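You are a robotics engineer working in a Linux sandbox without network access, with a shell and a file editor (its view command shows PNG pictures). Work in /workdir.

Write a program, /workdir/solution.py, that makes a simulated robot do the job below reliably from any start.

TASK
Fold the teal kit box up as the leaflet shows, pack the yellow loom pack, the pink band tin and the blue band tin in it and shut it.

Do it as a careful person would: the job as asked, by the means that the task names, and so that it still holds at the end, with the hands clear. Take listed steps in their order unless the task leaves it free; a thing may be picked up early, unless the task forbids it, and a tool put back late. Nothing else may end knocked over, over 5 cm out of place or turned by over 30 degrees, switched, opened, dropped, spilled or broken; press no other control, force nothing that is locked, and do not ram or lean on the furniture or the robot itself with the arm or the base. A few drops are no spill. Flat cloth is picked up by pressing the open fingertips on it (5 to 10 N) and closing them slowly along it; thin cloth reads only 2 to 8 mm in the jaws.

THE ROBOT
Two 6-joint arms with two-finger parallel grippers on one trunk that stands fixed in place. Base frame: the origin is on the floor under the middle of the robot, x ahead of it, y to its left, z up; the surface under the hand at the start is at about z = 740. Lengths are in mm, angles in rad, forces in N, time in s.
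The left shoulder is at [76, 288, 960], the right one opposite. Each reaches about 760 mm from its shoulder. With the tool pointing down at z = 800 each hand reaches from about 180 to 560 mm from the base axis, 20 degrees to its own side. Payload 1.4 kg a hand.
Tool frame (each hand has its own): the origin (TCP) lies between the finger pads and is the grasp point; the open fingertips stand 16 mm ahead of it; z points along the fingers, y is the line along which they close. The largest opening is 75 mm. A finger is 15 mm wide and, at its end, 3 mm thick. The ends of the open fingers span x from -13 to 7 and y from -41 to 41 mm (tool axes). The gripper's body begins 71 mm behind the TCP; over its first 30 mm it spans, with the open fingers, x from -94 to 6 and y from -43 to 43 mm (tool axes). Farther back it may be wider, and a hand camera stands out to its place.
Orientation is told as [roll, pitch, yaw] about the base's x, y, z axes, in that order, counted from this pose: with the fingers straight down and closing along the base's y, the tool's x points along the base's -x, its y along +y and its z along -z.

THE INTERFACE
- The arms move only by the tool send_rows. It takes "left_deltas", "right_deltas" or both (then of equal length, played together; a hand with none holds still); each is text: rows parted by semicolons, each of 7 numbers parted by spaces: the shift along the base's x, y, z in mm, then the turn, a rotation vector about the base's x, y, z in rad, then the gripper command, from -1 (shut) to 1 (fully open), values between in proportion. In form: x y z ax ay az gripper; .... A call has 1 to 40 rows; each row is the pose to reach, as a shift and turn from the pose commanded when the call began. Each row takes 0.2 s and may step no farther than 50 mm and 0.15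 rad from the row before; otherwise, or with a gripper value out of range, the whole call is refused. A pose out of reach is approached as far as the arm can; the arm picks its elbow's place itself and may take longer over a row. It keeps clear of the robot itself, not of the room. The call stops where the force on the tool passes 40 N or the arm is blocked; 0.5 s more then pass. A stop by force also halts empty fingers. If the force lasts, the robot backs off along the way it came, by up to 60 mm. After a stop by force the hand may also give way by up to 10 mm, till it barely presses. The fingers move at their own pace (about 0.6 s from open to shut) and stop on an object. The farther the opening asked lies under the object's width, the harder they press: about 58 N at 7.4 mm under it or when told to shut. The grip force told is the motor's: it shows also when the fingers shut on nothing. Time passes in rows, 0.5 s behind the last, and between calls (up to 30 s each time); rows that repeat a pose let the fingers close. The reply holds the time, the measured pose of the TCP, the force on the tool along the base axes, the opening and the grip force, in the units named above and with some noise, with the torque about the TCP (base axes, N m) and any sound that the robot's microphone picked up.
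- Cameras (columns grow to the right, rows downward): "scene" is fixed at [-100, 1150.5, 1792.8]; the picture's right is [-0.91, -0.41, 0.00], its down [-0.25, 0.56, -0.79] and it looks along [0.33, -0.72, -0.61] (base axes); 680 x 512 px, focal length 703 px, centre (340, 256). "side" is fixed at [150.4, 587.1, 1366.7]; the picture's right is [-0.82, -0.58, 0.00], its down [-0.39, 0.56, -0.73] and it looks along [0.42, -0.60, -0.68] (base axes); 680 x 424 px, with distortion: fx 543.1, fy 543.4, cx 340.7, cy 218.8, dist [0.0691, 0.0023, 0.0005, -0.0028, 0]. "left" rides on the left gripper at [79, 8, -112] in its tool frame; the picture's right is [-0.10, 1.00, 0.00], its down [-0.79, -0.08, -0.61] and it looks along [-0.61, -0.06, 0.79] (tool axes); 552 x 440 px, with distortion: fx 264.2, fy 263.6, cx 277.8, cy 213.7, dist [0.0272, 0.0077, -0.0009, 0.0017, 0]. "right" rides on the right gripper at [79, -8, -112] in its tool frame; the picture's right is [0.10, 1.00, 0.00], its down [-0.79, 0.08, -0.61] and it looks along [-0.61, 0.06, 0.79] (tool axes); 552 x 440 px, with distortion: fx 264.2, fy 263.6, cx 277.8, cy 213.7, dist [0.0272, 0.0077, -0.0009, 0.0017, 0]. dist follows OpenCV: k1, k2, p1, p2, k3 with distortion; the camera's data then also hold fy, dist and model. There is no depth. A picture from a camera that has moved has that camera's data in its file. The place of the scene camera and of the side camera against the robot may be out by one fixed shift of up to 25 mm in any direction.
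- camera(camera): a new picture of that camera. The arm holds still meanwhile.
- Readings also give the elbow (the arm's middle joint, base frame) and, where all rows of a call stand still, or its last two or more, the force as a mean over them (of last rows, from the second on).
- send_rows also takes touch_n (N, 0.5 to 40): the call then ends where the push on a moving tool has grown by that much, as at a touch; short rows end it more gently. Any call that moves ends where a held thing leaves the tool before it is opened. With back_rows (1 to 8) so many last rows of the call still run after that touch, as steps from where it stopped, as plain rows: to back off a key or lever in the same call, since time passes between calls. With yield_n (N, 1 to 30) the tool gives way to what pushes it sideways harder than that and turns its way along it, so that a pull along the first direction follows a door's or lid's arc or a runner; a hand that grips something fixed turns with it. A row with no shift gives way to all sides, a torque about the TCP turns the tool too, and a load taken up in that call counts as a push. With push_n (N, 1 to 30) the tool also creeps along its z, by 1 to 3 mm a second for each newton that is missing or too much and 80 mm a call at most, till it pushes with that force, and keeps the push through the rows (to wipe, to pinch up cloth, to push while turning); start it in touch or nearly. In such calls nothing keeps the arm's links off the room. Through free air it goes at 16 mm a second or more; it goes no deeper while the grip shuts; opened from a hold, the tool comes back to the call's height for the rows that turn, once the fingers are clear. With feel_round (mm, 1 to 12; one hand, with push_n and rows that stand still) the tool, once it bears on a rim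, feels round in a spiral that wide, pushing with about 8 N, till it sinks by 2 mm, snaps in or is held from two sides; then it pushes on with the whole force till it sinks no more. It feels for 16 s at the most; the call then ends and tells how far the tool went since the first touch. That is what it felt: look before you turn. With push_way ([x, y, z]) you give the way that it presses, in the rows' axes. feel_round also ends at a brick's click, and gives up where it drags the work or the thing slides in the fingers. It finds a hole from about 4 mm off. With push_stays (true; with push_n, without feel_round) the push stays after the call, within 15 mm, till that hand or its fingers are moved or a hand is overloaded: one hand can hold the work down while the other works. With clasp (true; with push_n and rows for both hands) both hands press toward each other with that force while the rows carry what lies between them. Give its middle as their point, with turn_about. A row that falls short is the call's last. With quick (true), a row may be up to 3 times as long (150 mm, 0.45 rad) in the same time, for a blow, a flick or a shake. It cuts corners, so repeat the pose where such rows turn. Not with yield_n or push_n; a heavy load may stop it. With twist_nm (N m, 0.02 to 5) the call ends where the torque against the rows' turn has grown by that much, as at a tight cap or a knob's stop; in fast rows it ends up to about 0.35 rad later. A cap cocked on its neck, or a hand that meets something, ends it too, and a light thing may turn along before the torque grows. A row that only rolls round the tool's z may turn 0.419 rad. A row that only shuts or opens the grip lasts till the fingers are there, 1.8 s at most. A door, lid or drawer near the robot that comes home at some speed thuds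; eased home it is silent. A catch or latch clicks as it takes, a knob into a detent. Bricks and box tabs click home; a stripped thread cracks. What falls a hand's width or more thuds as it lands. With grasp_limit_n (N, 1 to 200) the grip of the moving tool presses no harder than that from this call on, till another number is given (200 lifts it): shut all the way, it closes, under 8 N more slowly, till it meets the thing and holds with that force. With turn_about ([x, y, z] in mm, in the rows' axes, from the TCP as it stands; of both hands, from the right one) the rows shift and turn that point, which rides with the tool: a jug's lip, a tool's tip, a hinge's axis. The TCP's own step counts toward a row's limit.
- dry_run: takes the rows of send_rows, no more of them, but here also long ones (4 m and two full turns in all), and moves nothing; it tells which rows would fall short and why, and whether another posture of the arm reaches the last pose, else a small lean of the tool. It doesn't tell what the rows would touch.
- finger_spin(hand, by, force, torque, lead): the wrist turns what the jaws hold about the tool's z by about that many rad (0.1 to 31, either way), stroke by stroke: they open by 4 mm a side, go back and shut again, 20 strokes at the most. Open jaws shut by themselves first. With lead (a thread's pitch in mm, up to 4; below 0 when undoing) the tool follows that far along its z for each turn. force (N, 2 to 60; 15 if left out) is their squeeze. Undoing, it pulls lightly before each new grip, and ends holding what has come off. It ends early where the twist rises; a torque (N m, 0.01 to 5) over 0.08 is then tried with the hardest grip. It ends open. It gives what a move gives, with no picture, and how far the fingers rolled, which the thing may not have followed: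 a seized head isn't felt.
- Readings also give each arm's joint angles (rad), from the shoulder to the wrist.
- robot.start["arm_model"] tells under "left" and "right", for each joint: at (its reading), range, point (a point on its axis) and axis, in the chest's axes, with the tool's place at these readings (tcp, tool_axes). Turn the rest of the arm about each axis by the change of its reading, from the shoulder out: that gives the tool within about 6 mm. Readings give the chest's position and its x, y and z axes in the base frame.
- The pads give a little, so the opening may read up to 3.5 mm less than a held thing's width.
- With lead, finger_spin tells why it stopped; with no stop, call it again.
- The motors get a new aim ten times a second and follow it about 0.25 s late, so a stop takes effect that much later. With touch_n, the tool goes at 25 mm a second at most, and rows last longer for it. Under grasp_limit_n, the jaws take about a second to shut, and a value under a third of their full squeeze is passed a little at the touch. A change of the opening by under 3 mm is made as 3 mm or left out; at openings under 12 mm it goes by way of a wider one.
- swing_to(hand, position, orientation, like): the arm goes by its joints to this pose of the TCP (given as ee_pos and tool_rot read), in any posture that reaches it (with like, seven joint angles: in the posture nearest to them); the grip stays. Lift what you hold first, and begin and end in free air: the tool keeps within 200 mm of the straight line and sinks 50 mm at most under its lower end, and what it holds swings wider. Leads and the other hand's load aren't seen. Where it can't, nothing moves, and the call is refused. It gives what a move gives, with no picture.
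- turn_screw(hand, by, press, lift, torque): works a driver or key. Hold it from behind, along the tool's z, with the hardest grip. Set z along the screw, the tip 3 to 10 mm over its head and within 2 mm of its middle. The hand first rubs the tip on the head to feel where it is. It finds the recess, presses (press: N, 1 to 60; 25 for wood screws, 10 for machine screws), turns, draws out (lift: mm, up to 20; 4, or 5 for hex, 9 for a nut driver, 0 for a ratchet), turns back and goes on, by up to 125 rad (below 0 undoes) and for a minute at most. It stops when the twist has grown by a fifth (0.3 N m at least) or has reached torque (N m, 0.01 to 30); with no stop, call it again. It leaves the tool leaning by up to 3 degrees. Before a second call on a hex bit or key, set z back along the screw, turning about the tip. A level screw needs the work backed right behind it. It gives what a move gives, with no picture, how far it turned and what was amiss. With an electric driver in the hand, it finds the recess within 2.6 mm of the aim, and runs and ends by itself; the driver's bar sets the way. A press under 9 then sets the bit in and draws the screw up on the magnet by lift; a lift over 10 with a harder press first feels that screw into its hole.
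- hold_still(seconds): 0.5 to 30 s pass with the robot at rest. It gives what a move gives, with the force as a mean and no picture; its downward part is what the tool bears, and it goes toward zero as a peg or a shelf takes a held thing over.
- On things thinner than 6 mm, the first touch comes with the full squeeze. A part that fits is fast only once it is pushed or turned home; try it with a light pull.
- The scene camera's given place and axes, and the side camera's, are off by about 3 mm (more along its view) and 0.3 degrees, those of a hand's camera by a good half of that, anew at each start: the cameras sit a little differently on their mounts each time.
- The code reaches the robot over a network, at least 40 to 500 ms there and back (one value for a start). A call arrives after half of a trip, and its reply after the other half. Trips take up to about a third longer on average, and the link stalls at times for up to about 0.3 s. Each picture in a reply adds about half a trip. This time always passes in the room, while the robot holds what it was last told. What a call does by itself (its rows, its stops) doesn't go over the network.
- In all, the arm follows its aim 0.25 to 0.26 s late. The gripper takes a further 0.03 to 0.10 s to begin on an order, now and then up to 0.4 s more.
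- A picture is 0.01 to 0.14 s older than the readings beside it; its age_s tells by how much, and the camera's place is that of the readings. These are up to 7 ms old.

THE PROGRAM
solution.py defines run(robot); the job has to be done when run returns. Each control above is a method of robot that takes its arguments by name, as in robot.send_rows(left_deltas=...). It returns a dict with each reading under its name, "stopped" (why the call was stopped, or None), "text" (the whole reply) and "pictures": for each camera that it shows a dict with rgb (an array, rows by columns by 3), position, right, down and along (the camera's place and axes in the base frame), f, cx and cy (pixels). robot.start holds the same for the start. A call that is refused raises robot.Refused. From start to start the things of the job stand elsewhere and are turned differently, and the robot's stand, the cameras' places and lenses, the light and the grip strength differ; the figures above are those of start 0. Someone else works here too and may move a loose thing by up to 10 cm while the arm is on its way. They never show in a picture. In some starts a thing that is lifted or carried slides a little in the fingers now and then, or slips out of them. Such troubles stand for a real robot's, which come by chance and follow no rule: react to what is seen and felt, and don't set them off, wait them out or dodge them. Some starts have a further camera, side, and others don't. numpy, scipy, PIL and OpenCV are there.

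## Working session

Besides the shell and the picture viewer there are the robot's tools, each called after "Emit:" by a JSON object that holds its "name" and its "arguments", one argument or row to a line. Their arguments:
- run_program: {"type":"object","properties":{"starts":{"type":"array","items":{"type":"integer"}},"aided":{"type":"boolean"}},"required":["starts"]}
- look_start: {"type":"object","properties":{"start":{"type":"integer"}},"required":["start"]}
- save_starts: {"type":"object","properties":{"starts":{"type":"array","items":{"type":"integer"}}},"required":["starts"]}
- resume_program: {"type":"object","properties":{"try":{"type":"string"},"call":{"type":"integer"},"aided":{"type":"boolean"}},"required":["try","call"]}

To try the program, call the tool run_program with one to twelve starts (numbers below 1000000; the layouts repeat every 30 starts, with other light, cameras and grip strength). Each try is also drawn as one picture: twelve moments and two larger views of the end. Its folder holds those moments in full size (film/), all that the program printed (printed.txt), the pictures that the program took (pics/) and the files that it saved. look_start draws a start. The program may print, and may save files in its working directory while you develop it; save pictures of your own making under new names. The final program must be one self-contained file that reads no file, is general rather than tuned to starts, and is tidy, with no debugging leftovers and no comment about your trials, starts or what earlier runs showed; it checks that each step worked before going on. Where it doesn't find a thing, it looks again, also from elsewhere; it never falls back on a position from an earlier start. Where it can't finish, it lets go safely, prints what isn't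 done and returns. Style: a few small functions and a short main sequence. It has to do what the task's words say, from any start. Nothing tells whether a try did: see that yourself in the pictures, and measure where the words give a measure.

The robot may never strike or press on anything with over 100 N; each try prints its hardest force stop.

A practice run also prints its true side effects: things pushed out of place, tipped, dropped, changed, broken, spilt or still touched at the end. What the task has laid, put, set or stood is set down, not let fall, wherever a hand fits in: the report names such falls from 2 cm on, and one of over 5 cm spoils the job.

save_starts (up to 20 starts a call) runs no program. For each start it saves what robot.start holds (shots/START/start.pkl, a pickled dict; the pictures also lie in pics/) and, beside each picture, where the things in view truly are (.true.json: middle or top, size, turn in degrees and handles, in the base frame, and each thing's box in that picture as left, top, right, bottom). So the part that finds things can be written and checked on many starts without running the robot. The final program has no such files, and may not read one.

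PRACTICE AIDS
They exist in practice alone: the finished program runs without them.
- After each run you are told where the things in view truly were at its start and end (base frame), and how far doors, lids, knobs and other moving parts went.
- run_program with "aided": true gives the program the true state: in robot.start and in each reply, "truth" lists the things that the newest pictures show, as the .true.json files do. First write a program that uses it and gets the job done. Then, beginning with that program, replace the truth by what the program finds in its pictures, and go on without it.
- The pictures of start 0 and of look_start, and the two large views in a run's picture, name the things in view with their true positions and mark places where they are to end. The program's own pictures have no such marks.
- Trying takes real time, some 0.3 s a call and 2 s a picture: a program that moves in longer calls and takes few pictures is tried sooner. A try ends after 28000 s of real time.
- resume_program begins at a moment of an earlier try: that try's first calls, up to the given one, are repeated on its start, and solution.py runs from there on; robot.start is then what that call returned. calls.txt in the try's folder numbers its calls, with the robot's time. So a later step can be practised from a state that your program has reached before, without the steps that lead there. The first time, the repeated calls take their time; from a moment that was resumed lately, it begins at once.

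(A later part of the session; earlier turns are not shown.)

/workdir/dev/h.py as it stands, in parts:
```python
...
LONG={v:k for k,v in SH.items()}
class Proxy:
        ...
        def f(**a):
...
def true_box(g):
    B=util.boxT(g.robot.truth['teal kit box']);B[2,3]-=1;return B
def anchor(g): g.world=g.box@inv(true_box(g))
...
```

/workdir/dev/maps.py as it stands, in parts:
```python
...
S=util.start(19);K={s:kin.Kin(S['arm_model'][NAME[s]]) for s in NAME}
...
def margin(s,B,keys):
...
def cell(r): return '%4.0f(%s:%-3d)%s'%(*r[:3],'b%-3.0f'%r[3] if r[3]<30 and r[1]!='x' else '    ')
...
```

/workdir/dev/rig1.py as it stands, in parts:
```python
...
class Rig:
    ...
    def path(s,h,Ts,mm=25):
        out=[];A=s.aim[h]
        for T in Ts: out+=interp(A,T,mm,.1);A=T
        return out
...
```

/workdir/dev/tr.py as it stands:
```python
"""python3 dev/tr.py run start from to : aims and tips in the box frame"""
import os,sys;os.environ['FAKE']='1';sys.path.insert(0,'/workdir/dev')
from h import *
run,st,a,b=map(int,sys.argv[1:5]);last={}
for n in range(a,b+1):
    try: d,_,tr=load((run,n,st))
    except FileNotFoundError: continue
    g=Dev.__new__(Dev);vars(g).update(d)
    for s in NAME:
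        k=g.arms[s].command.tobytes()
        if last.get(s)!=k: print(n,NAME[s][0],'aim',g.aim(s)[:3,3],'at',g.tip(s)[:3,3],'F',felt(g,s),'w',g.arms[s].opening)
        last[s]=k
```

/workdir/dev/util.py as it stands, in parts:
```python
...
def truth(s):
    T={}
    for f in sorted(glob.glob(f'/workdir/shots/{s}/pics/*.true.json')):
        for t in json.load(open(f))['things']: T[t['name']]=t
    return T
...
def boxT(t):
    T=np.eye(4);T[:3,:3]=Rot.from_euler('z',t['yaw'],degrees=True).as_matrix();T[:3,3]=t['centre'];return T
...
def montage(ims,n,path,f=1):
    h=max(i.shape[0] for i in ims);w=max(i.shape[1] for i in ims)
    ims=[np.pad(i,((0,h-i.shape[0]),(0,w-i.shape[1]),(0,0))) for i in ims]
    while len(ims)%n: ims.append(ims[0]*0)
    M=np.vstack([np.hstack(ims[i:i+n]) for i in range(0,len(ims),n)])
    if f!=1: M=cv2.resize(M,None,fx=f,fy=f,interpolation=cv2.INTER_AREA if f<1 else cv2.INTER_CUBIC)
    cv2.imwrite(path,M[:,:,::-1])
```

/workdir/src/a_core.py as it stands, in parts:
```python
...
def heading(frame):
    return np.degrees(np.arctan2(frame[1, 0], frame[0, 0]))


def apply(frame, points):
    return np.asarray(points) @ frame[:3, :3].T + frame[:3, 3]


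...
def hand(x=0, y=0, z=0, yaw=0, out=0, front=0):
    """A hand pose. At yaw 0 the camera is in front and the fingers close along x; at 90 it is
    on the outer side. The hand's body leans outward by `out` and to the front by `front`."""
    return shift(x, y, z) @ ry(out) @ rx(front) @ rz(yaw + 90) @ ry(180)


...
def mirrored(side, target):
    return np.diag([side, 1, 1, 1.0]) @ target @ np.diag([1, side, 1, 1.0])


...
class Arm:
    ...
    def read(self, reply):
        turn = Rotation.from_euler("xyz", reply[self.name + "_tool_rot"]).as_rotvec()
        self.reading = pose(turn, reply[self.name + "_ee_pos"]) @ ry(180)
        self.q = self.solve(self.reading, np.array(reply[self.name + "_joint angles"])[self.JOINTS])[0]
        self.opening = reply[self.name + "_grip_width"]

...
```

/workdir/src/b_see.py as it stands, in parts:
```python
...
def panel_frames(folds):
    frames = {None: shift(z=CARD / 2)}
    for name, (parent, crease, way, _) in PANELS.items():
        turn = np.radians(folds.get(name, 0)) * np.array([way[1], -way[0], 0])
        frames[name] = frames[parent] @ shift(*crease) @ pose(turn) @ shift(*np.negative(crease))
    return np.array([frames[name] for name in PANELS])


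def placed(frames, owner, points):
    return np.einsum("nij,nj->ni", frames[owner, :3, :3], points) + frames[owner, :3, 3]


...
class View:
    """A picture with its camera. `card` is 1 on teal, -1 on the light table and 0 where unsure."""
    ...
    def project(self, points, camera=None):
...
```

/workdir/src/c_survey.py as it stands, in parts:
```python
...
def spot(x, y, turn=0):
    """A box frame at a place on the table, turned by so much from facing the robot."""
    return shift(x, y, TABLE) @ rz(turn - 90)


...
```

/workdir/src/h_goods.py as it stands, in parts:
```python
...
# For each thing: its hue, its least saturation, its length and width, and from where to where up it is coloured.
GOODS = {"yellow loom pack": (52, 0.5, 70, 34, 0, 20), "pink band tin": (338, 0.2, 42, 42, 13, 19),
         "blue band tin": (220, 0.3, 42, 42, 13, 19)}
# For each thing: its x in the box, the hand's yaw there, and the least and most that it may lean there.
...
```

```bash
cd /workdir && python3 dev/tr.py 101 20 128 229 | cut -c1-150; echo; python3 dev/tr.py 101 0 81 185 | cut -c1-150
```

```text
129 l aim [ 77.2 158.   20. ] at [ 79.3 158.   18.4] F [-0.4 -0.   0.8] w 0.9
129 r aim [ 58.  120.    4.2] at [ 60.1 115.9   1.2] F [ -0.   -0.2 -16.4] w 63.9
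131 r aim [ 73.4 120.   68.9] at [ 73.8 120.3  67.3] F [0.1 0.1 0.3] w 63.9
133 r aim [258.4 -46.1 170. ] at [259.2 -45.8 169.5] F [-0.1 -0.2  0.4] w 63.9
135 l aim [ 77.2 118.6  71.4] at [ 77.2 116.7  69.7] F [0.2 0.3 0.2] w 0.9
137 r aim [60.   0.  16.2] at [59.   1.5 18. ] F [ 0.  -0.2 -0.3] w 63.9
139 r aim [60.   0.   4.2] at [63.1 -2.7  1.3] F [ -0.2  -0.1 -17.4] w 63.9
141 l aim [ 77.2  70.7 108.2] at [ 77.9  70.9 106.5] F [ 0.6 -5.1  2.3] w 0.9
143 l aim [ 77.2 119.4  83.8] at [ 79.  117.5  82.4] F [-0.2  0.4 -0.2] w 1.2
145 l aim [106.9  89.4 117. ] at [106.3  89.6 116.2] F [ 0.1 -0.4  0.7] w 50.4
148 l aim [125.  20. 110.] at [124.5  18.5 111. ] F [-0.1  0.3 -0.5] w 50.4
150 l aim [112.4 -70.   52.8] at [110.2 -71.   52.4] F [0.3 0.1 0.8] w 53.4
152 l aim [112.4 -70.   14.8] at [110.6 -71.6  14.6] F [ 0.3 -0.1  0.7] w 53.4
154 l aim [110.4 -70.    1.8] at [110.3 -71.9   2.8] F [ 0.   0.1 -3.2] w 53.4
156 l aim [102.4 -70.    2.8] at [ 96.  -70.3   3.6] F [-7.8  0.5 -1.8] w 53.7
158 l aim [ 95.3 -70.   27.4] at [ 55.5 -57.2  34.2] F [-0.5  0.  -0.3] w 53.4
160 l aim [102.4 -70.   24.8] at [100.6 -68.6  25.2] F [ 0.2 -0.1 -0. ] w 53.4
162 l aim [112.4 -70.   14.8] at [112.1 -70.1  14.2] F [ 0.3 -0.1  0.5] w 53.4
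164 l aim [110.4 -70.    1.8] at [111.2 -71.1   2.8] F [-0.3 -0.1 -3.1] w 53.4
166 l aim [102.4 -70.    2.8] at [ 96.3 -70.4   3.4] F [-5.9  0.3 -1.5] w 53.7
168 l aim [ 95.3 -70.   27.4] at [ 63.2 -60.   32.1] F [-0.2 -0.4  0.7] w 53.4
170 l aim [ 70.2 -70.   38. ] at [ 60.5 -67.2  39.4] F [ 0.2 -0.1 -0.1] w 53.4
172 l aim [ 83.3 -77.   22. ] at [ 82.9 -77.1  22.1] F [ 0.1 -0.2  0.2] w 0.0
174 l aim [112.4 -70.   52.8] at [112.3 -69.7  53.8] F [-0.   0.2 -1.1] w 54.9
176 l aim [112.4 -70.   14.8] at [111.3 -70.3  13.3] F [ 0.4 -0.1  1.8] w 54.9
178 l aim [110.4 -70.    1.8] at [110.4 -71.4   2.9] F [ 0.  -0.  -3.4] w 54.9
180 l aim [102.4 -70.    2.9] at [ 88.3 -70.7   4.6] F [-8.3  0.7 -1. ] w 55.5
182 l aim [ 95.3 -70.   27.6] at [ 47.1 -55.9  35.9] F [-0.2 -0.4  0. ] w 54.9
184 l aim [102.4 -70.   24.8] at [101.3 -67.8  26.3] F [ 0.3 -0.1 -1.6] w 54.9
186 l aim [112.4 -70.   14.8] at [110.6 -72.5  14. ] F [0.7 0.  0.9] w 54.9
188 l aim [110.4 -70.    1.8] at [110.1 -73.6   2.9] F [ 0.   0.5 -3.6] w 54.9
190 l aim [102.4 -70.    2.9] at [ 89.5 -71.9   4.4] F [-4.5  0.8 -1.3] w 55.2
192 l aim [ 95.3 -70.   27.5] at [ 83.1 -70.8  28.3] F [-4.1  0.5 -1.2] w 55.2
194 l aim [ 70.2 -70.   38.1] at [ 61.  -68.2  38.5] F [0.2 0.  1. ] w 54.9
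196 l aim [ 83.3 -77.   22. ] at [ 83.3 -77.8  20.6] F [ 0.5 -0.3  1.6] w 0.0
198 l aim [112.4 -70.   52.8] at [110.9 -72.4  53.4] F [ 0.1  0.3 -0.4] w 54.9
200 l aim [112.4 -70.   14.8] at [112.2 -71.7  14.5] F [0.1 0.2 0.2] w 54.9
202 l aim [110.4 -70.    1.8] at [110.6 -71.1   2.6] F [-0.1  0.2 -3.2] w 54.9
204 l aim [102.4 -70.    2.6] at [ 84.1 -70.8   5.3] F [-9.4  0.7 -1.1] w 55.5
206 l aim [ 95.3 -70.   27.2] at [ 42.9 -58.3  35. ] F [-0.7  0.1  0.5] w 54.9
208 l aim [102.4 -70.   24.8] at [100.5 -69.4  25.1] F [ 0.4 -0.   0. ] w 54.9
210 l aim [112.4 -70.   14.8] at [111.5 -71.4  15.8] F [ 0.1  0.2 -1.1] w 54.9
212 l aim [110.4 -70.    1.8] at [110.2 -71.4   2.9] F [-0.   0.1 -3.3] w 54.9
214 l aim [102.4 -70.    2.9] at [ 94.  -71.1   3.7] F [-5.5  0.8 -1.5] w 55.2
216 l aim [ 95.3 -70.   27.5] at [ 61.9 -60.8  32.5] F [-0.1  0.   0.7] w 54.9
218 l aim [ 70.2 -70.   38.1] at [ 62.2 -68.9  39.2] F [-0.1  0.1 -0.2] w 54.9
220 l aim [ 83.3 -77.   22. ] at [ 76.5 -72.   24.6] F [ 1.6  0.  -0.2] w 1.2
222 l aim [ 83.3 -53.2  34. ] at [ 77.3 -50.7  30.7] F [1.8 0.1 1. ] w 1.2
224 l aim [ 83.3 -66.9  30.1] at [ 76.6 -62.9  29.2] F [ 1.8 -0.1  1.2] w 1.2
226 l aim [112.9 -59.1  74.2] at [112.7 -60.9  73.7] F [0.3 0.  0.5] w 50.4
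228 r aim [75.4  0.  68.9] at [76.3 -0.2 68.6] F [ 0.  -0.1 -0.2] w 63.9

81 l aim [190.8  34.1 130. ] at [191.2  32.8 129.7] F [-0.  0. -0.] w 75.0
81 r aim [91.9 -0.7 72.6] at [92.  -0.6 70.8] F [ 0.4 -0.6  1.2] w 0.0
83 r aim [ 58.  120.   16.2] at [ 58.2 119.7  15.7] F [-0.  -0.1  0.2] w 64.0
85 r aim [ 58.  120.    4.2] at [ 60.1 117.6   3.8] F [ -0.6   0.2 -17.8] w 63.8
87 l aim [101.1 164.   52.8] at [101.1 163.5  53. ] F [-0.1  0.1 -0.1] w 53.9
89 l aim [101.1 164.   14.8] at [100.9 164.4  15.2] F [-0.1 -0.1 -0. ] w 53.9
91 l aim [ 99.1 164.    1.8] at [100.5 163.7   1.9] F [-0.3 -0.2 -2. ] w 53.9
93 l aim [ 91.1 164.    1.9] at [ 86.3 162.5   3.1] F [-8.5  0.4 -2.2] w 54.8
95 l aim [ 84.8 164.   23.8] at [ 84.1 162.5  16.3] F [-7.9 -0.3 -0.3] w 54.8
97 l aim [ 91.1 164.   24.8] at [ 90.6 164.6  23.4] F [ 0.1 -0.3  0.7] w 53.9
99 l aim [101.1 164.   14.8] at [100.6 164.7  14.2] F [ 0.  -0.1  0.4] w 53.9
101 l aim [ 99.1 164.    1.8] at [100.9 163.3   2. ] F [-0.2  0.  -2.4] w 53.9
103 l aim [ 91.1 164.    2. ] at [ 86.6 162.6   3.3] F [-6.3  0.1 -2.2] w 54.6
105 l aim [ 84.8 164.   23.9] at [ 82.5 162.8  20.4] F [-6.3  0.1 -0.8] w 54.6
107 l aim [ 62.5 164.   32.3] at [ 67.1 162.7  34.3] F [-2.8 -0.1 -1.4] w 54.1
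109 l aim [ 77.2 158.   20. ] at [ 78.3 158.3  19. ] F [-0.1  0.   0.2] w 1.1
111 r aim [ 73.4 120.   68.9] at [ 74.2 118.1  68.2] F [-0.1  0.3 -0.1] w 64.0
113 r aim [251.3 -69.2 170. ] at [251.7 -69.1 169.5] F [-0.2 -0.   0.4] w 64.0
115 l aim [ 77.2 118.6  71.4] at [ 70.2 114.8  69.9] F [ 1.1  2.2 -0.8] w 1.1
117 r aim [60.   0.  16.2] at [60.8  1.1 16.2] F [ 0.  -0.3 -0. ] w 64.0
119 r aim [60.   0.   4.2] at [63.1 -0.9  3.1] F [ -0.5  -0.1 -16.7] w 63.8
121 l aim [ 77.2  70.7 108.2] at [ 72.   69.8 104.7] F [ 2.9 -8.1  5.3] w 1.1
123 l aim [ 77.2 119.4  83.8] at [ 75.  114.3  78.8] F [ 1.2 -0.7  1.6] w 1.1
125 l aim [106.9  89.4 117. ] at [106.8  89.5 116.1] F [ 0.  -0.3  0.8] w 49.7
128 l aim [125.  20. 110.] at [125.6  20.9 110.3] F [ 0.   0.2 -0.3] w 49.7
130 l aim [112.4 -70.   52.8] at [112.4 -70.7  51.3] F [ 0.2 -0.2  1.5] w 55.7
132 l aim [112.4 -70.   14.8] at [111.5 -69.6  14. ] F [ 0.2 -0.1  1.5] w 55.7
134 l aim [110.4 -70.    1.8] at [111.8 -71.3   1.5] F [-0.1 -0.  -2.1] w 55.7
136 l aim [102.4 -70.    1.5] at [ 85.4 -71.3   3.7] F [-5.5  0.6 -1. ] w 56.1
138 l aim [ 95.3 -70.   26.2] at [ 58.9 -62.9  30.4] F [ 0.1 -0.1  0.5] w 55.7
140 l aim [102.4 -70.   24.8] at [101.  -68.8  24.4] F [ 0.5 -0.3  0.6] w 55.7
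142 l aim [112.4 -70.   14.8] at [111.5 -71.2  13.7] F [0.4 0.  1.3] w 55.7
144 l aim [110.4 -70.    1.8] at [110.8 -72.4   1.4] F [ 0.   0.2 -1.8] w 55.7
146 l aim [102.4 -70.    1.4] at [ 93.3 -72.3   2.9] F [-5.2  0.7 -2.6] w 56.1
148 l aim [ 95.3 -70.   26.1] at [ 80.2 -71.2  26.5] F [-3.2  0.5 -0.2] w 56.1
150 l aim [ 70.2 -70.   36.7] at [ 63.  -69.1  37.6] F [-0.2  0.1 -0.2] w 55.7
152 l aim [ 83.3 -77.   22. ] at [ 83.4 -77.9  20.5] F [ 0.4 -0.3  2.2] w 0.0
154 l aim [112.4 -70.   52.8] at [112.9 -71.   52.3] F [ 0.1 -0.1  0.2] w 55.2
156 l aim [112.4 -70.   14.8] at [112.6 -70.5  14.6] F [ 0.1 -0.1 -0.1] w 55.2
158 l aim [110.4 -70.    1.8] at [110.5 -70.7   1.6] F [-0.   0.1 -1.8] w 55.2
160 l aim [102.4 -70.    1.6] at [ 84.  -71.3   3.8] F [-7.1  0.7 -0.8] w 55.9
162 l aim [ 95.3 -70.   26.3] at [ 61.2 -68.8  30.1] F [-2.4  0.6 -1.3] w 55.2
164 l aim [102.4 -70.   24.8] at [100.1 -67.6  24.5] F [ 0.4 -0.2  1. ] w 55.2
166 l aim [112.4 -70.   14.8] at [111.1 -71.6  14.3] F [0.3 0.1 0.8] w 55.2
168 l aim [110.4 -70.    1.8] at [110.3 -71.6   1.2] F [ 0.1 -0.  -1.2] w 55.2
170 l aim [102.4 -70.    1.2] at [ 82.1 -70.6   4.2] F [-2.9  0.9 -1.3] w 55.2
172 l aim [ 95.3 -70.   25.9] at [ 68.4 -64.5  28.8] F [-0.6 -0.1  0.4] w 55.2
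174 l aim [ 70.2 -70.   36.5] at [ 65.7 -68.   37.3] F [-0.8 -0.3 -0.6] w 55.2
176 l aim [ 83.3 -77.   22. ] at [ 75.2 -73.6  24.6] F [ 1.8  0.2 -0.6] w 1.1
178 l aim [ 83.3 -53.2  34. ] at [ 75.8 -51.4  31.1] F [2.2 0.1 1. ] w 1.1
180 l aim [ 83.3 -66.9  30.1] at [ 75.8 -63.9  29.6] F [ 2.1 -0.1  1. ] w 1.1
182 l aim [112.9 -59.1  74.2] at [112.9 -61.3  73.7] F [0.1 0.1 0.6] w 49.9
184 r aim [75.3 -1.3 68.9] at [77.6 -3.4 66.9] F [-0.2  0.   0.1] w 64.0
```

```bash
cd /workdir && python3 dev/tr.py 101 5 118 146 | grep ' l ' | cut -c1-150; echo; python3 dev/tr.py 101 21 115 143 | grep ' l '| cut -c1-150; echo; python3 dev/tr.py 101 20 105 129 | grep ' l '| cut -c1-150; cat dev/fliptest.py
```

```text
118 l aim [106.9  89.4 117. ] at [106.5  88.9 115.7] F [-0.  -0.7  0.7] w 50.4
120 l aim [125.  20. 110.] at [124.6  20.6 110.1] F [ 0.  -0.   0.1] w 50.4
122 l aim [112.4 -70.   52.8] at [112.1 -69.3  51.3] F [ 0.4 -0.1  1.3] w 53.6
124 l aim [112.4 -70.   14.8] at [112.5 -71.   13.7] F [0.1 0.  1. ] w 53.6
126 l aim [110.4 -70.    1.8] at [111.4 -70.2   2.9] F [-0.3  0.1 -3.2] w 53.4
128 l aim [102.4 -70.    2.9] at [ 99.4 -70.9   3.5] F [-8.4  0.4 -2.3] w 54.2
130 l aim [ 95.3 -70.   27.5] at [ 93.3 -71.5  26.9] F [-8.2  0.1 -2.6] w 54.0
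132 l aim [102.4 -70.   24.8] at [102.9 -70.7  24.6] F [-0.4  0.1  0.1] w 53.6
134 l aim [112.4 -70.   14.8] at [113.3 -71.   13.9] F [-0.2  0.2  0.6] w 53.6
136 l aim [110.4 -70.    1.8] at [111.6 -69.7   2.8] F [-0.4  0.2 -3.2] w 53.6
138 l aim [102.4 -70.    2.8] at [ 99.1 -70.2   3.5] F [-6.5  0.4 -2.4] w 54.0
140 l aim [ 95.3 -70.   27.4] at [ 75.2 -69.7  29.2] F [-2.4  0.5 -1.3] w 53.6
142 l aim [ 70.2 -70.   38. ] at [ 64.3 -68.4  38.7] F [-0.4  0.  -0.4] w 53.6
144 l aim [ 83.3 -77.   22. ] at [ 84.7 -77.   21.1] F [-0.3 -0.4  1.1] w 1.0
146 l aim [ 83.3 -53.2  34. ] at [ 85.4 -56.6  34.5] F [-0.5  1.   0.4] w 1.0

115 l aim [106.9  89.4 117. ] at [106.5  88.6 116.6] F [ 0.  -0.  -0.1] w 50.2
117 l aim [125.  20. 110.] at [123.6  19.4 110. ] F [ 0.2 -0.1  0. ] w 50.2
119 l aim [112.4 -70.   52.8] at [113.1 -71.3  52.2] F [-0.1 -0.   0.4] w 56.1
121 l aim [112.4 -70.   14.8] at [113.1 -71.   14.5] F [-0.1 -0.1  0.1] w 56.1
123 l aim [110.4 -70.    1.8] at [111.2 -73.8   0.8] F [-0.1  0.1 -1.1] w 56.1
125 l aim [102.4 -70.    0.8] at [ 99.2 -73.7   1.2] F [-8.4  0.4 -2.5] w 54.5
127 l aim [ 95.3 -70.   25.4] at [ 64.  -71.1  27.2] F [-0.6 -0.1 -0.1] w 53.8
129 l aim [102.4 -70.   24.8] at [101. -72.  25.] F [ 0.3  0.1 -0.3] w 53.8
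131 l aim [112.4 -70.   14.8] at [110.2 -70.8  14.4] F [ 0.4 -0.2  0.7] w 53.8
133 l aim [110.4 -70.    1.8] at [109.  -72.7   1. ] F [ 0.3  0.  -1. ] w 53.8
135 l aim [102.4 -70.    1. ] at [ 99.5 -71.9   0.9] F [-6.5  0.1 -1.7] w 54.5
137 l aim [ 95.3 -70.   25.6] at [ 92.3 -71.9  25.4] F [-6.1  0.1 -1.9] w 54.1
139 l aim [ 70.2 -70.   36.2] at [ 67.3 -70.6  36.4] F [-1.1  0.2 -0.3] w 53.8
141 l aim [ 83.3 -77.   22. ] at [ 84.3 -77.5  22.2] F [-0.2  0.  -0.7] w 1.3
143 l aim [ 83.3 -53.2  34. ] at [ 84.7 -55.6  31.5] F [-0.2  1.   1.5] w 1.0

105 l aim [173.7 104.8 130. ] at [173.9 106.  130.6] F [-0.1  0.3  0. ] w 75.0
107 l aim [101.1 164.   52.8] at [101.2 163.7  53.1] F [-0.1  0.3 -0.3] w 56.1
109 l aim [101.1 164.   14.8] at [ 99.5 165.1  14.1] F [0.2 0.2 0.6] w 56.1
111 l aim [ 99.1 164.    1.8] at [ 99.3 164.2   3.1] F [-0.3  0.1 -2.9] w 56.1
113 l aim [ 91.1 164.    3.1] at [ 87.7 163.7   3.8] F [-8.5  0.1 -2.1] w 56.7
115 l aim [ 84.8 164.   24.9] at [ 82.6 164.1  22.7] F [-7.9 -0.3 -1.8] w 56.7
117 l aim [ 91.1 164.   24.8] at [ 90.  163.4  23.7] F [ 0.3 -0.1  0.7] w 56.1
119 l aim [101.1 164.   14.8] at [101.5 164.4  14.6] F [ 0.2 -0.1 -0. ] w 56.1
121 l aim [ 99.1 164.    1.8] at [ 99.9 164.    3.2] F [-0.   0.  -3.1] w 56.1
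123 l aim [ 91.1 164.    3.2] at [ 87.  163.6   4. ] F [-6.2  0.2 -2.2] w 56.7
125 l aim [ 84.8 164.   25.1] at [ 79.2 163.9  23.9] F [-5.7  0.2 -1.1] w 56.4
127 l aim [ 62.5 164.   33.5] at [ 60.9 164.3  34.4] F [-1.7  0.3 -0.9] w 56.1
129 l aim [ 77.2 158.   20. ] at [ 79.3 158.   18.4] F [-0.4 -0.   0.8] w 0.9
import sys;sys.path.insert(0,'/workdir/dev')
from h import *
def trial(g,crease,y,length,out=4,front=6,w=55,down=2,side=5,F=5,yaw=0,top=25,step=4):
    turned = hand(yaw=yaw,out=out, front=front)
    def pad(reach, height):
        return shift(crease + reach, y, height + lowest(turned)) @ turned @ shift(0, w/2)
    def felt_(): return (g.tip(LEFT)@shift(0,-w/2))[[0, 2], 3]-(crease,lowest(turned))
    def arc(angle, force, under=0):
        push = (-force * cos(angle) - angle / 60 * sin(angle), 0, angle / 60 * cos(angle) - force * sin(angle))
        return pad(length * cos(angle), table + length * sin(angle) - under), None, push
    g.move(LEFT, (pad(length + 10, 12), w, FREE), step=20, wait=0)
    g.move(LEFT, pad(length + 9, 1), (pad(length + 6, -1), None, (0, 0, -down)), step=4)
    a=felt_();table=a[1]
    g.move(LEFT, (pad(length, table), None, (-side, 0, -down)), step=4);b=felt_()
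    g.move(LEFT, arc(0, F), *[arc(t,F) for t in np.linspace(0,top,3)[1:]], step=step);c=felt_()
    g.move(LEFT, (pad(length, 22), None, FREE), wait=0)
    ok=norm(c-(0,table))>length-9
    print(dict(out=out,front=front,w=w,down=down,side=side,F=F,yaw=yaw,step=step),a,b,c,'HELD' if ok else '')
    return ok
```

```bash
cd /workdir && cat dev/show.py; cat > /tmp/vp.py <<'E'
import sys;sys.path.insert(0,'/workdir/dev')
from maps import *
P=S['pictures']['left'];V=View(P);MOUNT=inv(kin.read(S,'left'))@V.pose
def render(T,w,folds,side=LEFT):
    tcp=mirrored(side,T)@inv(TIP);V.pose=tcp@MOUNT
    im=np.full(P['rgb'].shape,210,np.uint8);fr=panel_frames(folds);at=V.project(placed(fr,OWNER,SAMPLES[:,0]))
    for i in range(len(PANELS)): cv2.fillPoly(im,[np.int32(at[OWNER==i]*8)],(30,110,115),shift=3)
    for i in range(len(PANELS)): cv2.polylines(im,[np.int32(at[OWNER==i]*8)],True,(0,60,60),1,shift=3)
    for k,F in body.hand(w,1).items():
        if k[0]=='f' or k=='palm': cv2.fillConvexPoly(im,cv2.convexHull(np.int32(V.project(apply(tcp,F)))),(30,30,30))
    return im[::-1,::-1].copy()
def F(**k): return {LONG[a]:b for a,b in k.items()}
S2=F(bw=92,fw=19,llw=37,lfe=40,lbe=-24,rbe=-24)
S3={**S2,**F(fw=85,row=90,rwt=90,riw=90,rbe=88,rfe=88)}
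S4={**S3,**F(fw=90,low=90,lwt=90,liw=90,lbe=88,lfe=88)}
S5={**S4,**F(l=-44,tf=70,llw=92,rlw=92)}
if __name__=='__main__':
    ims=[]
    for v,w in eval(sys.argv[1]):
        for st in (S2,S4,S5): ims.append(render(hand(*v),w,st))
        for s in NAME: print(v,NAME[s],*[cell(margin(s,spot(x,y),[(hand(*v),0)])) for x in (360,400) for y in (40,140,250)])
    util.montage(ims,6,'/workdir/pics/a.png',.42)
E
python3 /tmp/vp.py "[((190,-20,130,60,15,10),75),((60,-40,165,45,15,20),0),((40,-50,150,0,0,20),0),((120,-40,150,35,15,15),0),((110,-10,170,80,25,5),0),((80,-30,170,30,15,22),0)]"
```

```text
import sys;sys.path.insert(0,'/workdir/dev')
from util import *
import os
run=sorted(glob.glob('/workdir/runs/*'))[-1] if len(sys.argv)<2 or sys.argv[1]=='-' else glob.glob(f'/workdir/runs/{sys.argv[1]}*')[0]
pat=sys.argv[2] if len(sys.argv)>2 else ''
sl=sys.argv[3] if len(sys.argv)>3 else ':'
fs=[f for f in sorted(glob.glob(run+'/pics/*.png')) if any(p in os.path.basename(f) for p in pat.split(',')) and not os.path.basename(f).startswith('000')]
fs=eval(f'fs[{sl}]');fs=fs if isinstance(fs,list) else [fs]
ims=[]
for f in fs:
    p=loadpic(f);im=p['rgb']
    if p['f']<300: im=im[::-1,::-1][100:].copy()
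    else:
        c=proj(p,camT(p),np.array(eval(os.environ.get('C','[345,20,770]')),float));d=np.linalg.norm(p['position']-[345,20,770]);r=int(p['f']/d*float(os.environ.get('R',210)))
        im=cv2.resize(cv2.getRectSubPix(im,(2*r,int(2*r*340/552)),tuple(map(float,c))),(552,340),interpolation=cv2.INTER_CUBIC)
    cv2.putText(im,os.path.basename(f)[:-4],(3,14),0,.5,(255,255,0),1);ims.append(im)
n=int(sys.argv[4]) if len(sys.argv)>4 else 3
montage(ims,n,'/workdir/pics/a.png',float(sys.argv[5]) if len(sys.argv)>5 else .85);print(run,len(fs))
(190, -20, 130, 60, 15, 10) left   47(4:0  )       42(4:0  )       30(6:0  )       46(4:0  )       41(4:0  )       33(4:0  )    
(190, -20, 130, 60, 15, 10) right   50(4:0  )       49(4:0  )       41(4:0  )       48(4:0  )       46(4:0  )       37(4:0  )    
(60, -40, 165, 45, 15, 20) left   52(4:0  )       45(3:0  )       44(4:0  )       52(4:0  )       51(4:0  )       46(4:0  )    
(60, -40, 165, 45, 15, 20) right   50(4:0  )       43(4:0  )       13(4:0  )       49(4:0  )       40(4:0  )      -99(x:0  )    
(40, -50, 150, 0, 0, 20) left   43(4:0  )       47(4:0  )       42(3:0  )       43(4:0  )       48(4:0  )       50(4:0  )    
(40, -50, 150, 0, 0, 20) right   37(4:0  )       24(4:0  )      -99(x:0  )       36(4:0  )       21(4:0  )      -99(x:0  )    
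(120, -40, 150, 35, 15, 15) left   50(4:0  )       46(4:0  )       38(4:0  )       49(4:0  )       46(4:0  )       39(4:0  )    
(120, -40, 150, 35, 15, 15) right   51(4:0  )       47(4:0  )       35(4:0  )       49(4:0  )       44(4:0  )       30(4:0  )    
(110, -10, 170, 80, 25, 5) left   40(4:0  )       31(4:0  )       19(6:0  )       38(4:0  )       30(4:0  )       20(4:0  )    
(110, -10, 170, 80, 25, 5) right   43(4:0  )       42(4:0  )       31(4:0  )       40(4:0  )       38(4:0  )       22(4:0  )    
(80, -30, 170, 30, 15, 22) left   53(4:0  )       46(3:0  )       44(4:0  )       53(4:0  )       51(4:0  )       45(4:0  )    
(80, -30, 170, 30, 15, 22) right   52(4:0  )       46(4:0  )       28(4:0  )       51(4:0  )       44(4:0  )       19(4:0  )    
```

View /workdir/pics/a.png

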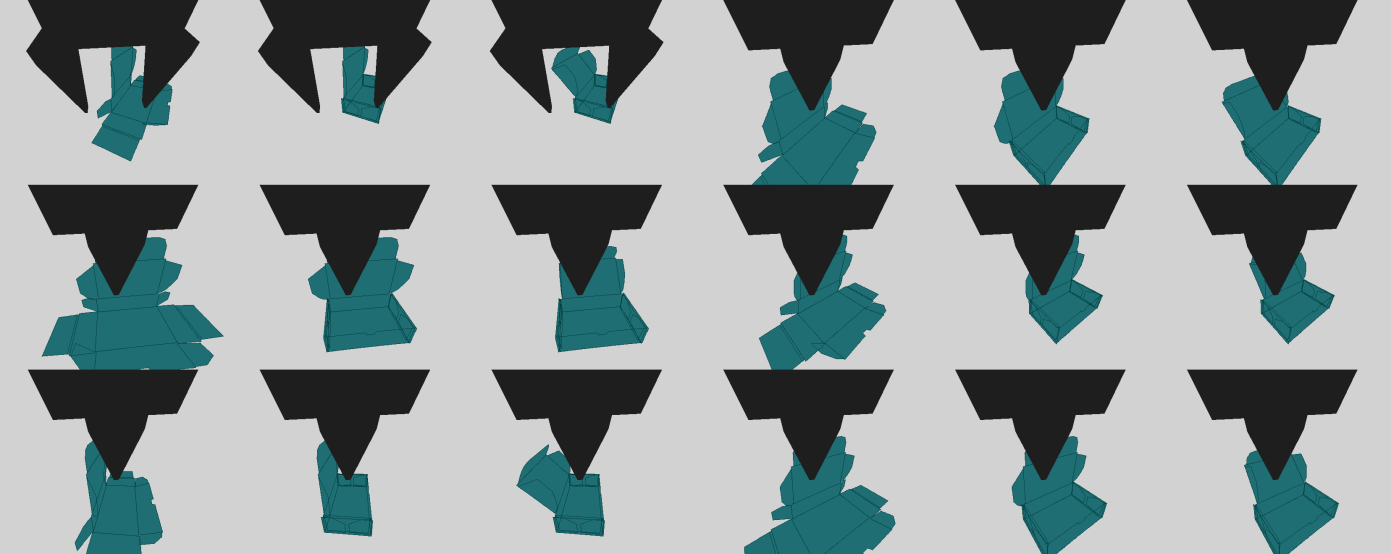

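```bash
cd /workdir && cat > /tmp/bd.py <<'E'
import sys;sys.path.insert(0,'/workdir/dev')
from maps import *
ims=[]
for n in range(30):
    T=util.truth(n);B=util.boxT(T['teal kit box']);b=[t for k,t in T.items() if 'board' in k][0]
    it=[T[k] for k in GOODS];Bd=util.boxT(b)
    pts=apply(B,SAMPLES[:,0]);loc_=apply(inv(Bd),pts);h=np.array(b['size'][:2])/2
    d=np.max(np.abs(loc_[:,:2])-h,1).min()
    need=next(dy for dy in range(0,200,2) if np.max(np.abs(apply(inv(Bd),pts+(0,dy,0))[:,:2])-h,1).min()>0)
    cor=apply(Bd,[(x*h[0],y*h[1],0) for x in(1,-1) for y in(1,-1)])
    row=np.subtract(T['pink band tin']['centre'],T['blue band tin']['centre'])
    print(n,'box',B[:2,3].round(),round(heading(B)+90),'board',Bd[:3,3].round(),round(b['yaw']),b['size'],'gap',round(d),'need',need,'top',round(cor[:,1].max()),'low',round(pts[:,1].min()),'blue-centre',(np.array(T['blue band tin']['centre'])-Bd[:3,3])[:2].round(),'row',round(np.degrees(np.arctan2(row[1],row[0]))),round(norm(row)))
    if d<25:
        im=np.full((560,800,3),230,np.uint8);f=lambda P:np.int32(np.c_[300-P[:,1]+50,700-P[:,0]])
        for i in range(len(PANELS)): cv2.fillPoly(im,[f(pts[OWNER==i])],(30,110,115))
        cv2.polylines(im,[f(cor[[0,1,3,2]])],True,(200,0,0),2)
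        for t in it: cv2.circle(im,tuple(f(np.array([t['centre']]))[0].tolist()),21,(200,100,200),-1)
        cv2.putText(im,str(n),(5,40),0,1.5,(0,0,0),3);ims.append(im)
util.montage(ims,4,'/workdir/pics/a.png',.35)
E
python3 /tmp/bd.py
```

```text
0 box [397.  58.] 21 board [ 401. -198.  745.] -157 [130.0, 240.0, 8.0] gap -22 need 56 top -62 low -135 blue-centre [ 0. -1.] row 113 75
1 box [444. 160.] -19 board [ 494. -198.  744.] -97 [130.0, 240.0, 8.0] gap 90 need 0 top -119 low -34 blue-centre [0. 0.] row 174 75
2 box [277. 108.] -16 board [ 430. -243.  744.] -99 [130.0, 240.0, 8.0] gap 65 need 0 top -160 low -86 blue-centre [0. 0.] row 171 75
3 box [405.  -4.] 19 board [ 466. -326.  744.] -152 [130.0, 240.0, 8.0] gap 6 need 0 top -190 low -198 blue-centre [0. 0.] row 118 75
4 box [405.  92.] 30 board [ 496. -210.  745.] 165 [130.0, 240.0, 8.0] gap -9 need 16 top -77 low -95 blue-centre [0. 0.] row 75 75
5 box [448. 177.] 11 board [ 602. -191.  744.] -20 [130.0, 240.0, 8.0] gap 69 need 0 top -56 low -17 blue-centre [0. 0.] row -110 74Traceback (most recent call last):
  File "/tmp/bd.py", line 5, in <module>
    T=util.truth(n);B=util.boxT(T['teal kit box']);b=[t for k,t in T.items() if 'board' in k][0]
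                                                     ~~~~~~~~~~~~~~~~~~~~~~~~~~~~~~~~~~~~~~~~^^^
IndexError: list index out of range
```

View /workdir/pics/a.png

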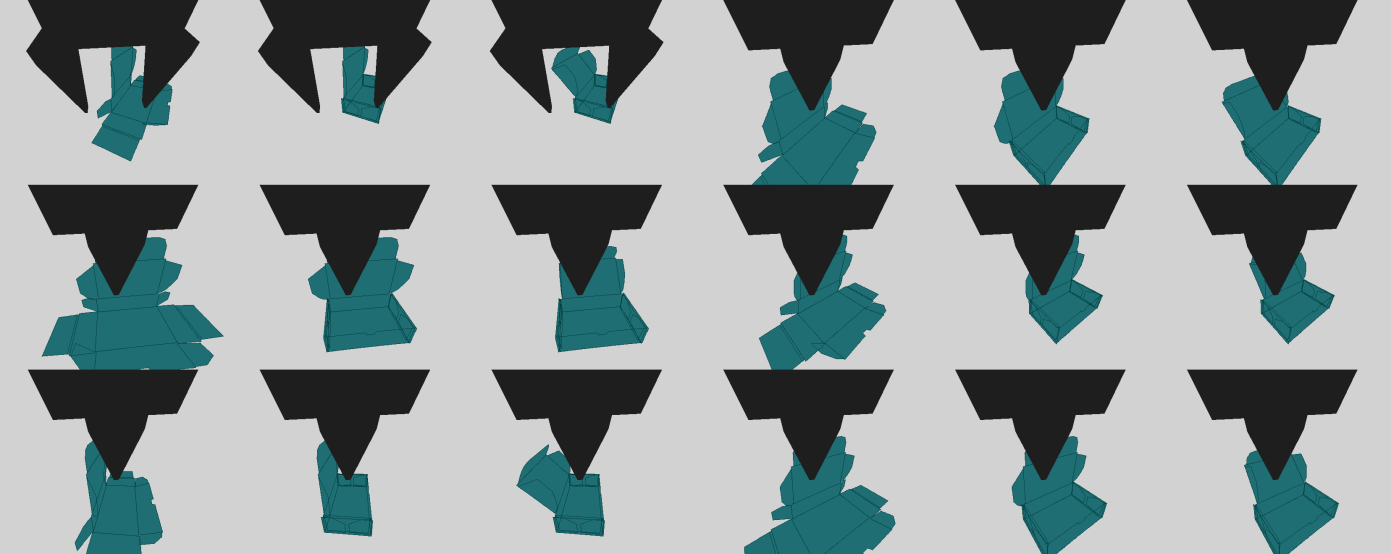

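```bash
cd /workdir && python3 - <<'E'
s=open('/tmp/bd.py').read()
s=s.replace("b=[t for k,t in T.items() if 'board' in k][0]","row=np.subtract(T['pink band tin']['centre'],T['blue band tin']['centre']);b=dict(centre=T['blue band tin']['centre'],yaw=np.degrees(np.arctan2(row[1],row[0]))+90,size=[130,240])")
s=s.replace("Bd[:3,3].round(),round(b['yaw']),b['size'],","Bd[:2,3].round(),").replace(",'blue-centre',(np.array(T['blue band tin']['centre'])-Bd[:3,3])[:2].round()","")
open('/tmp/bd.py','w').write(s)
E
python3 /tmp/bd.py
```

```text
0 box [397.  58.] 21 board [ 401. -199.] gap -21 need 52 top -63 low -135 row 113 75
1 box [444. 160.] -19 board [ 494. -198.] gap 91 need 0 top -121 low -34 row 174 75
2 box [277. 108.] -16 board [ 430. -243.] gap 64 need 0 top -160 low -86 row 171 75
3 box [405.  -4.] 19 board [ 466. -326.] gap 6 need 0 top -190 low -198 row 118 75
4 box [405.  92.] 30 board [ 496. -210.] gap -9 need 14 top -77 low -95 row 75 75
5 box [448. 177.] 11 board [ 602. -191.] gap 68 need 0 top -56 low -17 row -110 74
6 box [297.  91.] -10 board [ 277. -218.] gap -12 need 18 top -82 low -103 row -68 74
7 box [294. 234.] -7 board [ 424. -221.] gap 145 need 0 top -89 low 41 row 133 75
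8 box [395. 168.] 19 board [ 486. -258.] gap 99 need 0 top -141 low -26 row 150 75
9 box [286. 107.] 15 board [ 304. -256.] gap 44 need 0 top -127 low -87 row 81 76
10 box [277. 181.] -3 board [ 391. -205.] gap 61 need 0 top -90 low -10 row 151 75
11 box [436. 145.] 12 board [ 447. -157.] gap -14 need 16 top -24 low -49 row -74 75
12 box [381.  54.] 4 board [ 393. -253.] gap -13 need 18 top -120 low -138 row -106 75
13 box [280. 148.] -16 board [ 402. -194.] gap 56 need 0 top -89 low -46 row 158 74
14 box [350. 238.] -31 board [ 404. -152.] gap 63 need 0 top -16 low 43 row 124 75
15 box [307.  38.] -16 board [ 367. -311.] gap 31 need 0 top -180 low -156 row -101 76
16 box [335.  74.] 34 board [ 328. -285.] gap 54 need 0 top -149 low -108 row -56 75
17 box [348. 111.] 17 board [ 451. -247.] gap 90 need 0 top -171 low -83 row -5 75
18 box [318. 115.] -17 board [ 355. -275.] gap 66 need 0 top -157 low -79 row 149 75
19 box [334.  22.] -25 board [ 431. -361.] gap 61 need 0 top -225 low -169 row 61 75
20 box [298. 108.] 34 board [ 362. -202.] gap 49 need 0 top -92 low -74 row -155 75
21 box [343. 281.] -11 board [387. -96.] gap 77 need 0 top 37 low 87 row -131 75
22 box [286. 155.] 11 board [ 409. -253.] gap 73 need 0 top -119 low -39 row 72 76
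23 box [385. 123.] -20 board [ 477. -208.] gap 81 need 0 top -119 low -70 row -168 75
24 box [396. 155.] 17 board [ 374. -187.] gap 17 need 0 top -56 low -39 row 102 75
25 box [395. 170.] -33 board [ 438. -258.] gap 72 need 0 top -128 low -29 row 44 75
26 box [309. 174.] -23 board [ 366. -165.] gap 27 need 0 top -33 low -18 row -77 75
27 box [404. 126.] -2 board [ 393. -160.] gap -29 need 36 top -27 low -64 row 74 75
28 box [345.  31.] 34 board [ 436. -258.] gap 44 need 0 top -164 low -151 row 15 76
29 box [345.  20.] -9 board [ 353. -343.] gap 50 need 0 top -213 low -174 row -136 74
```

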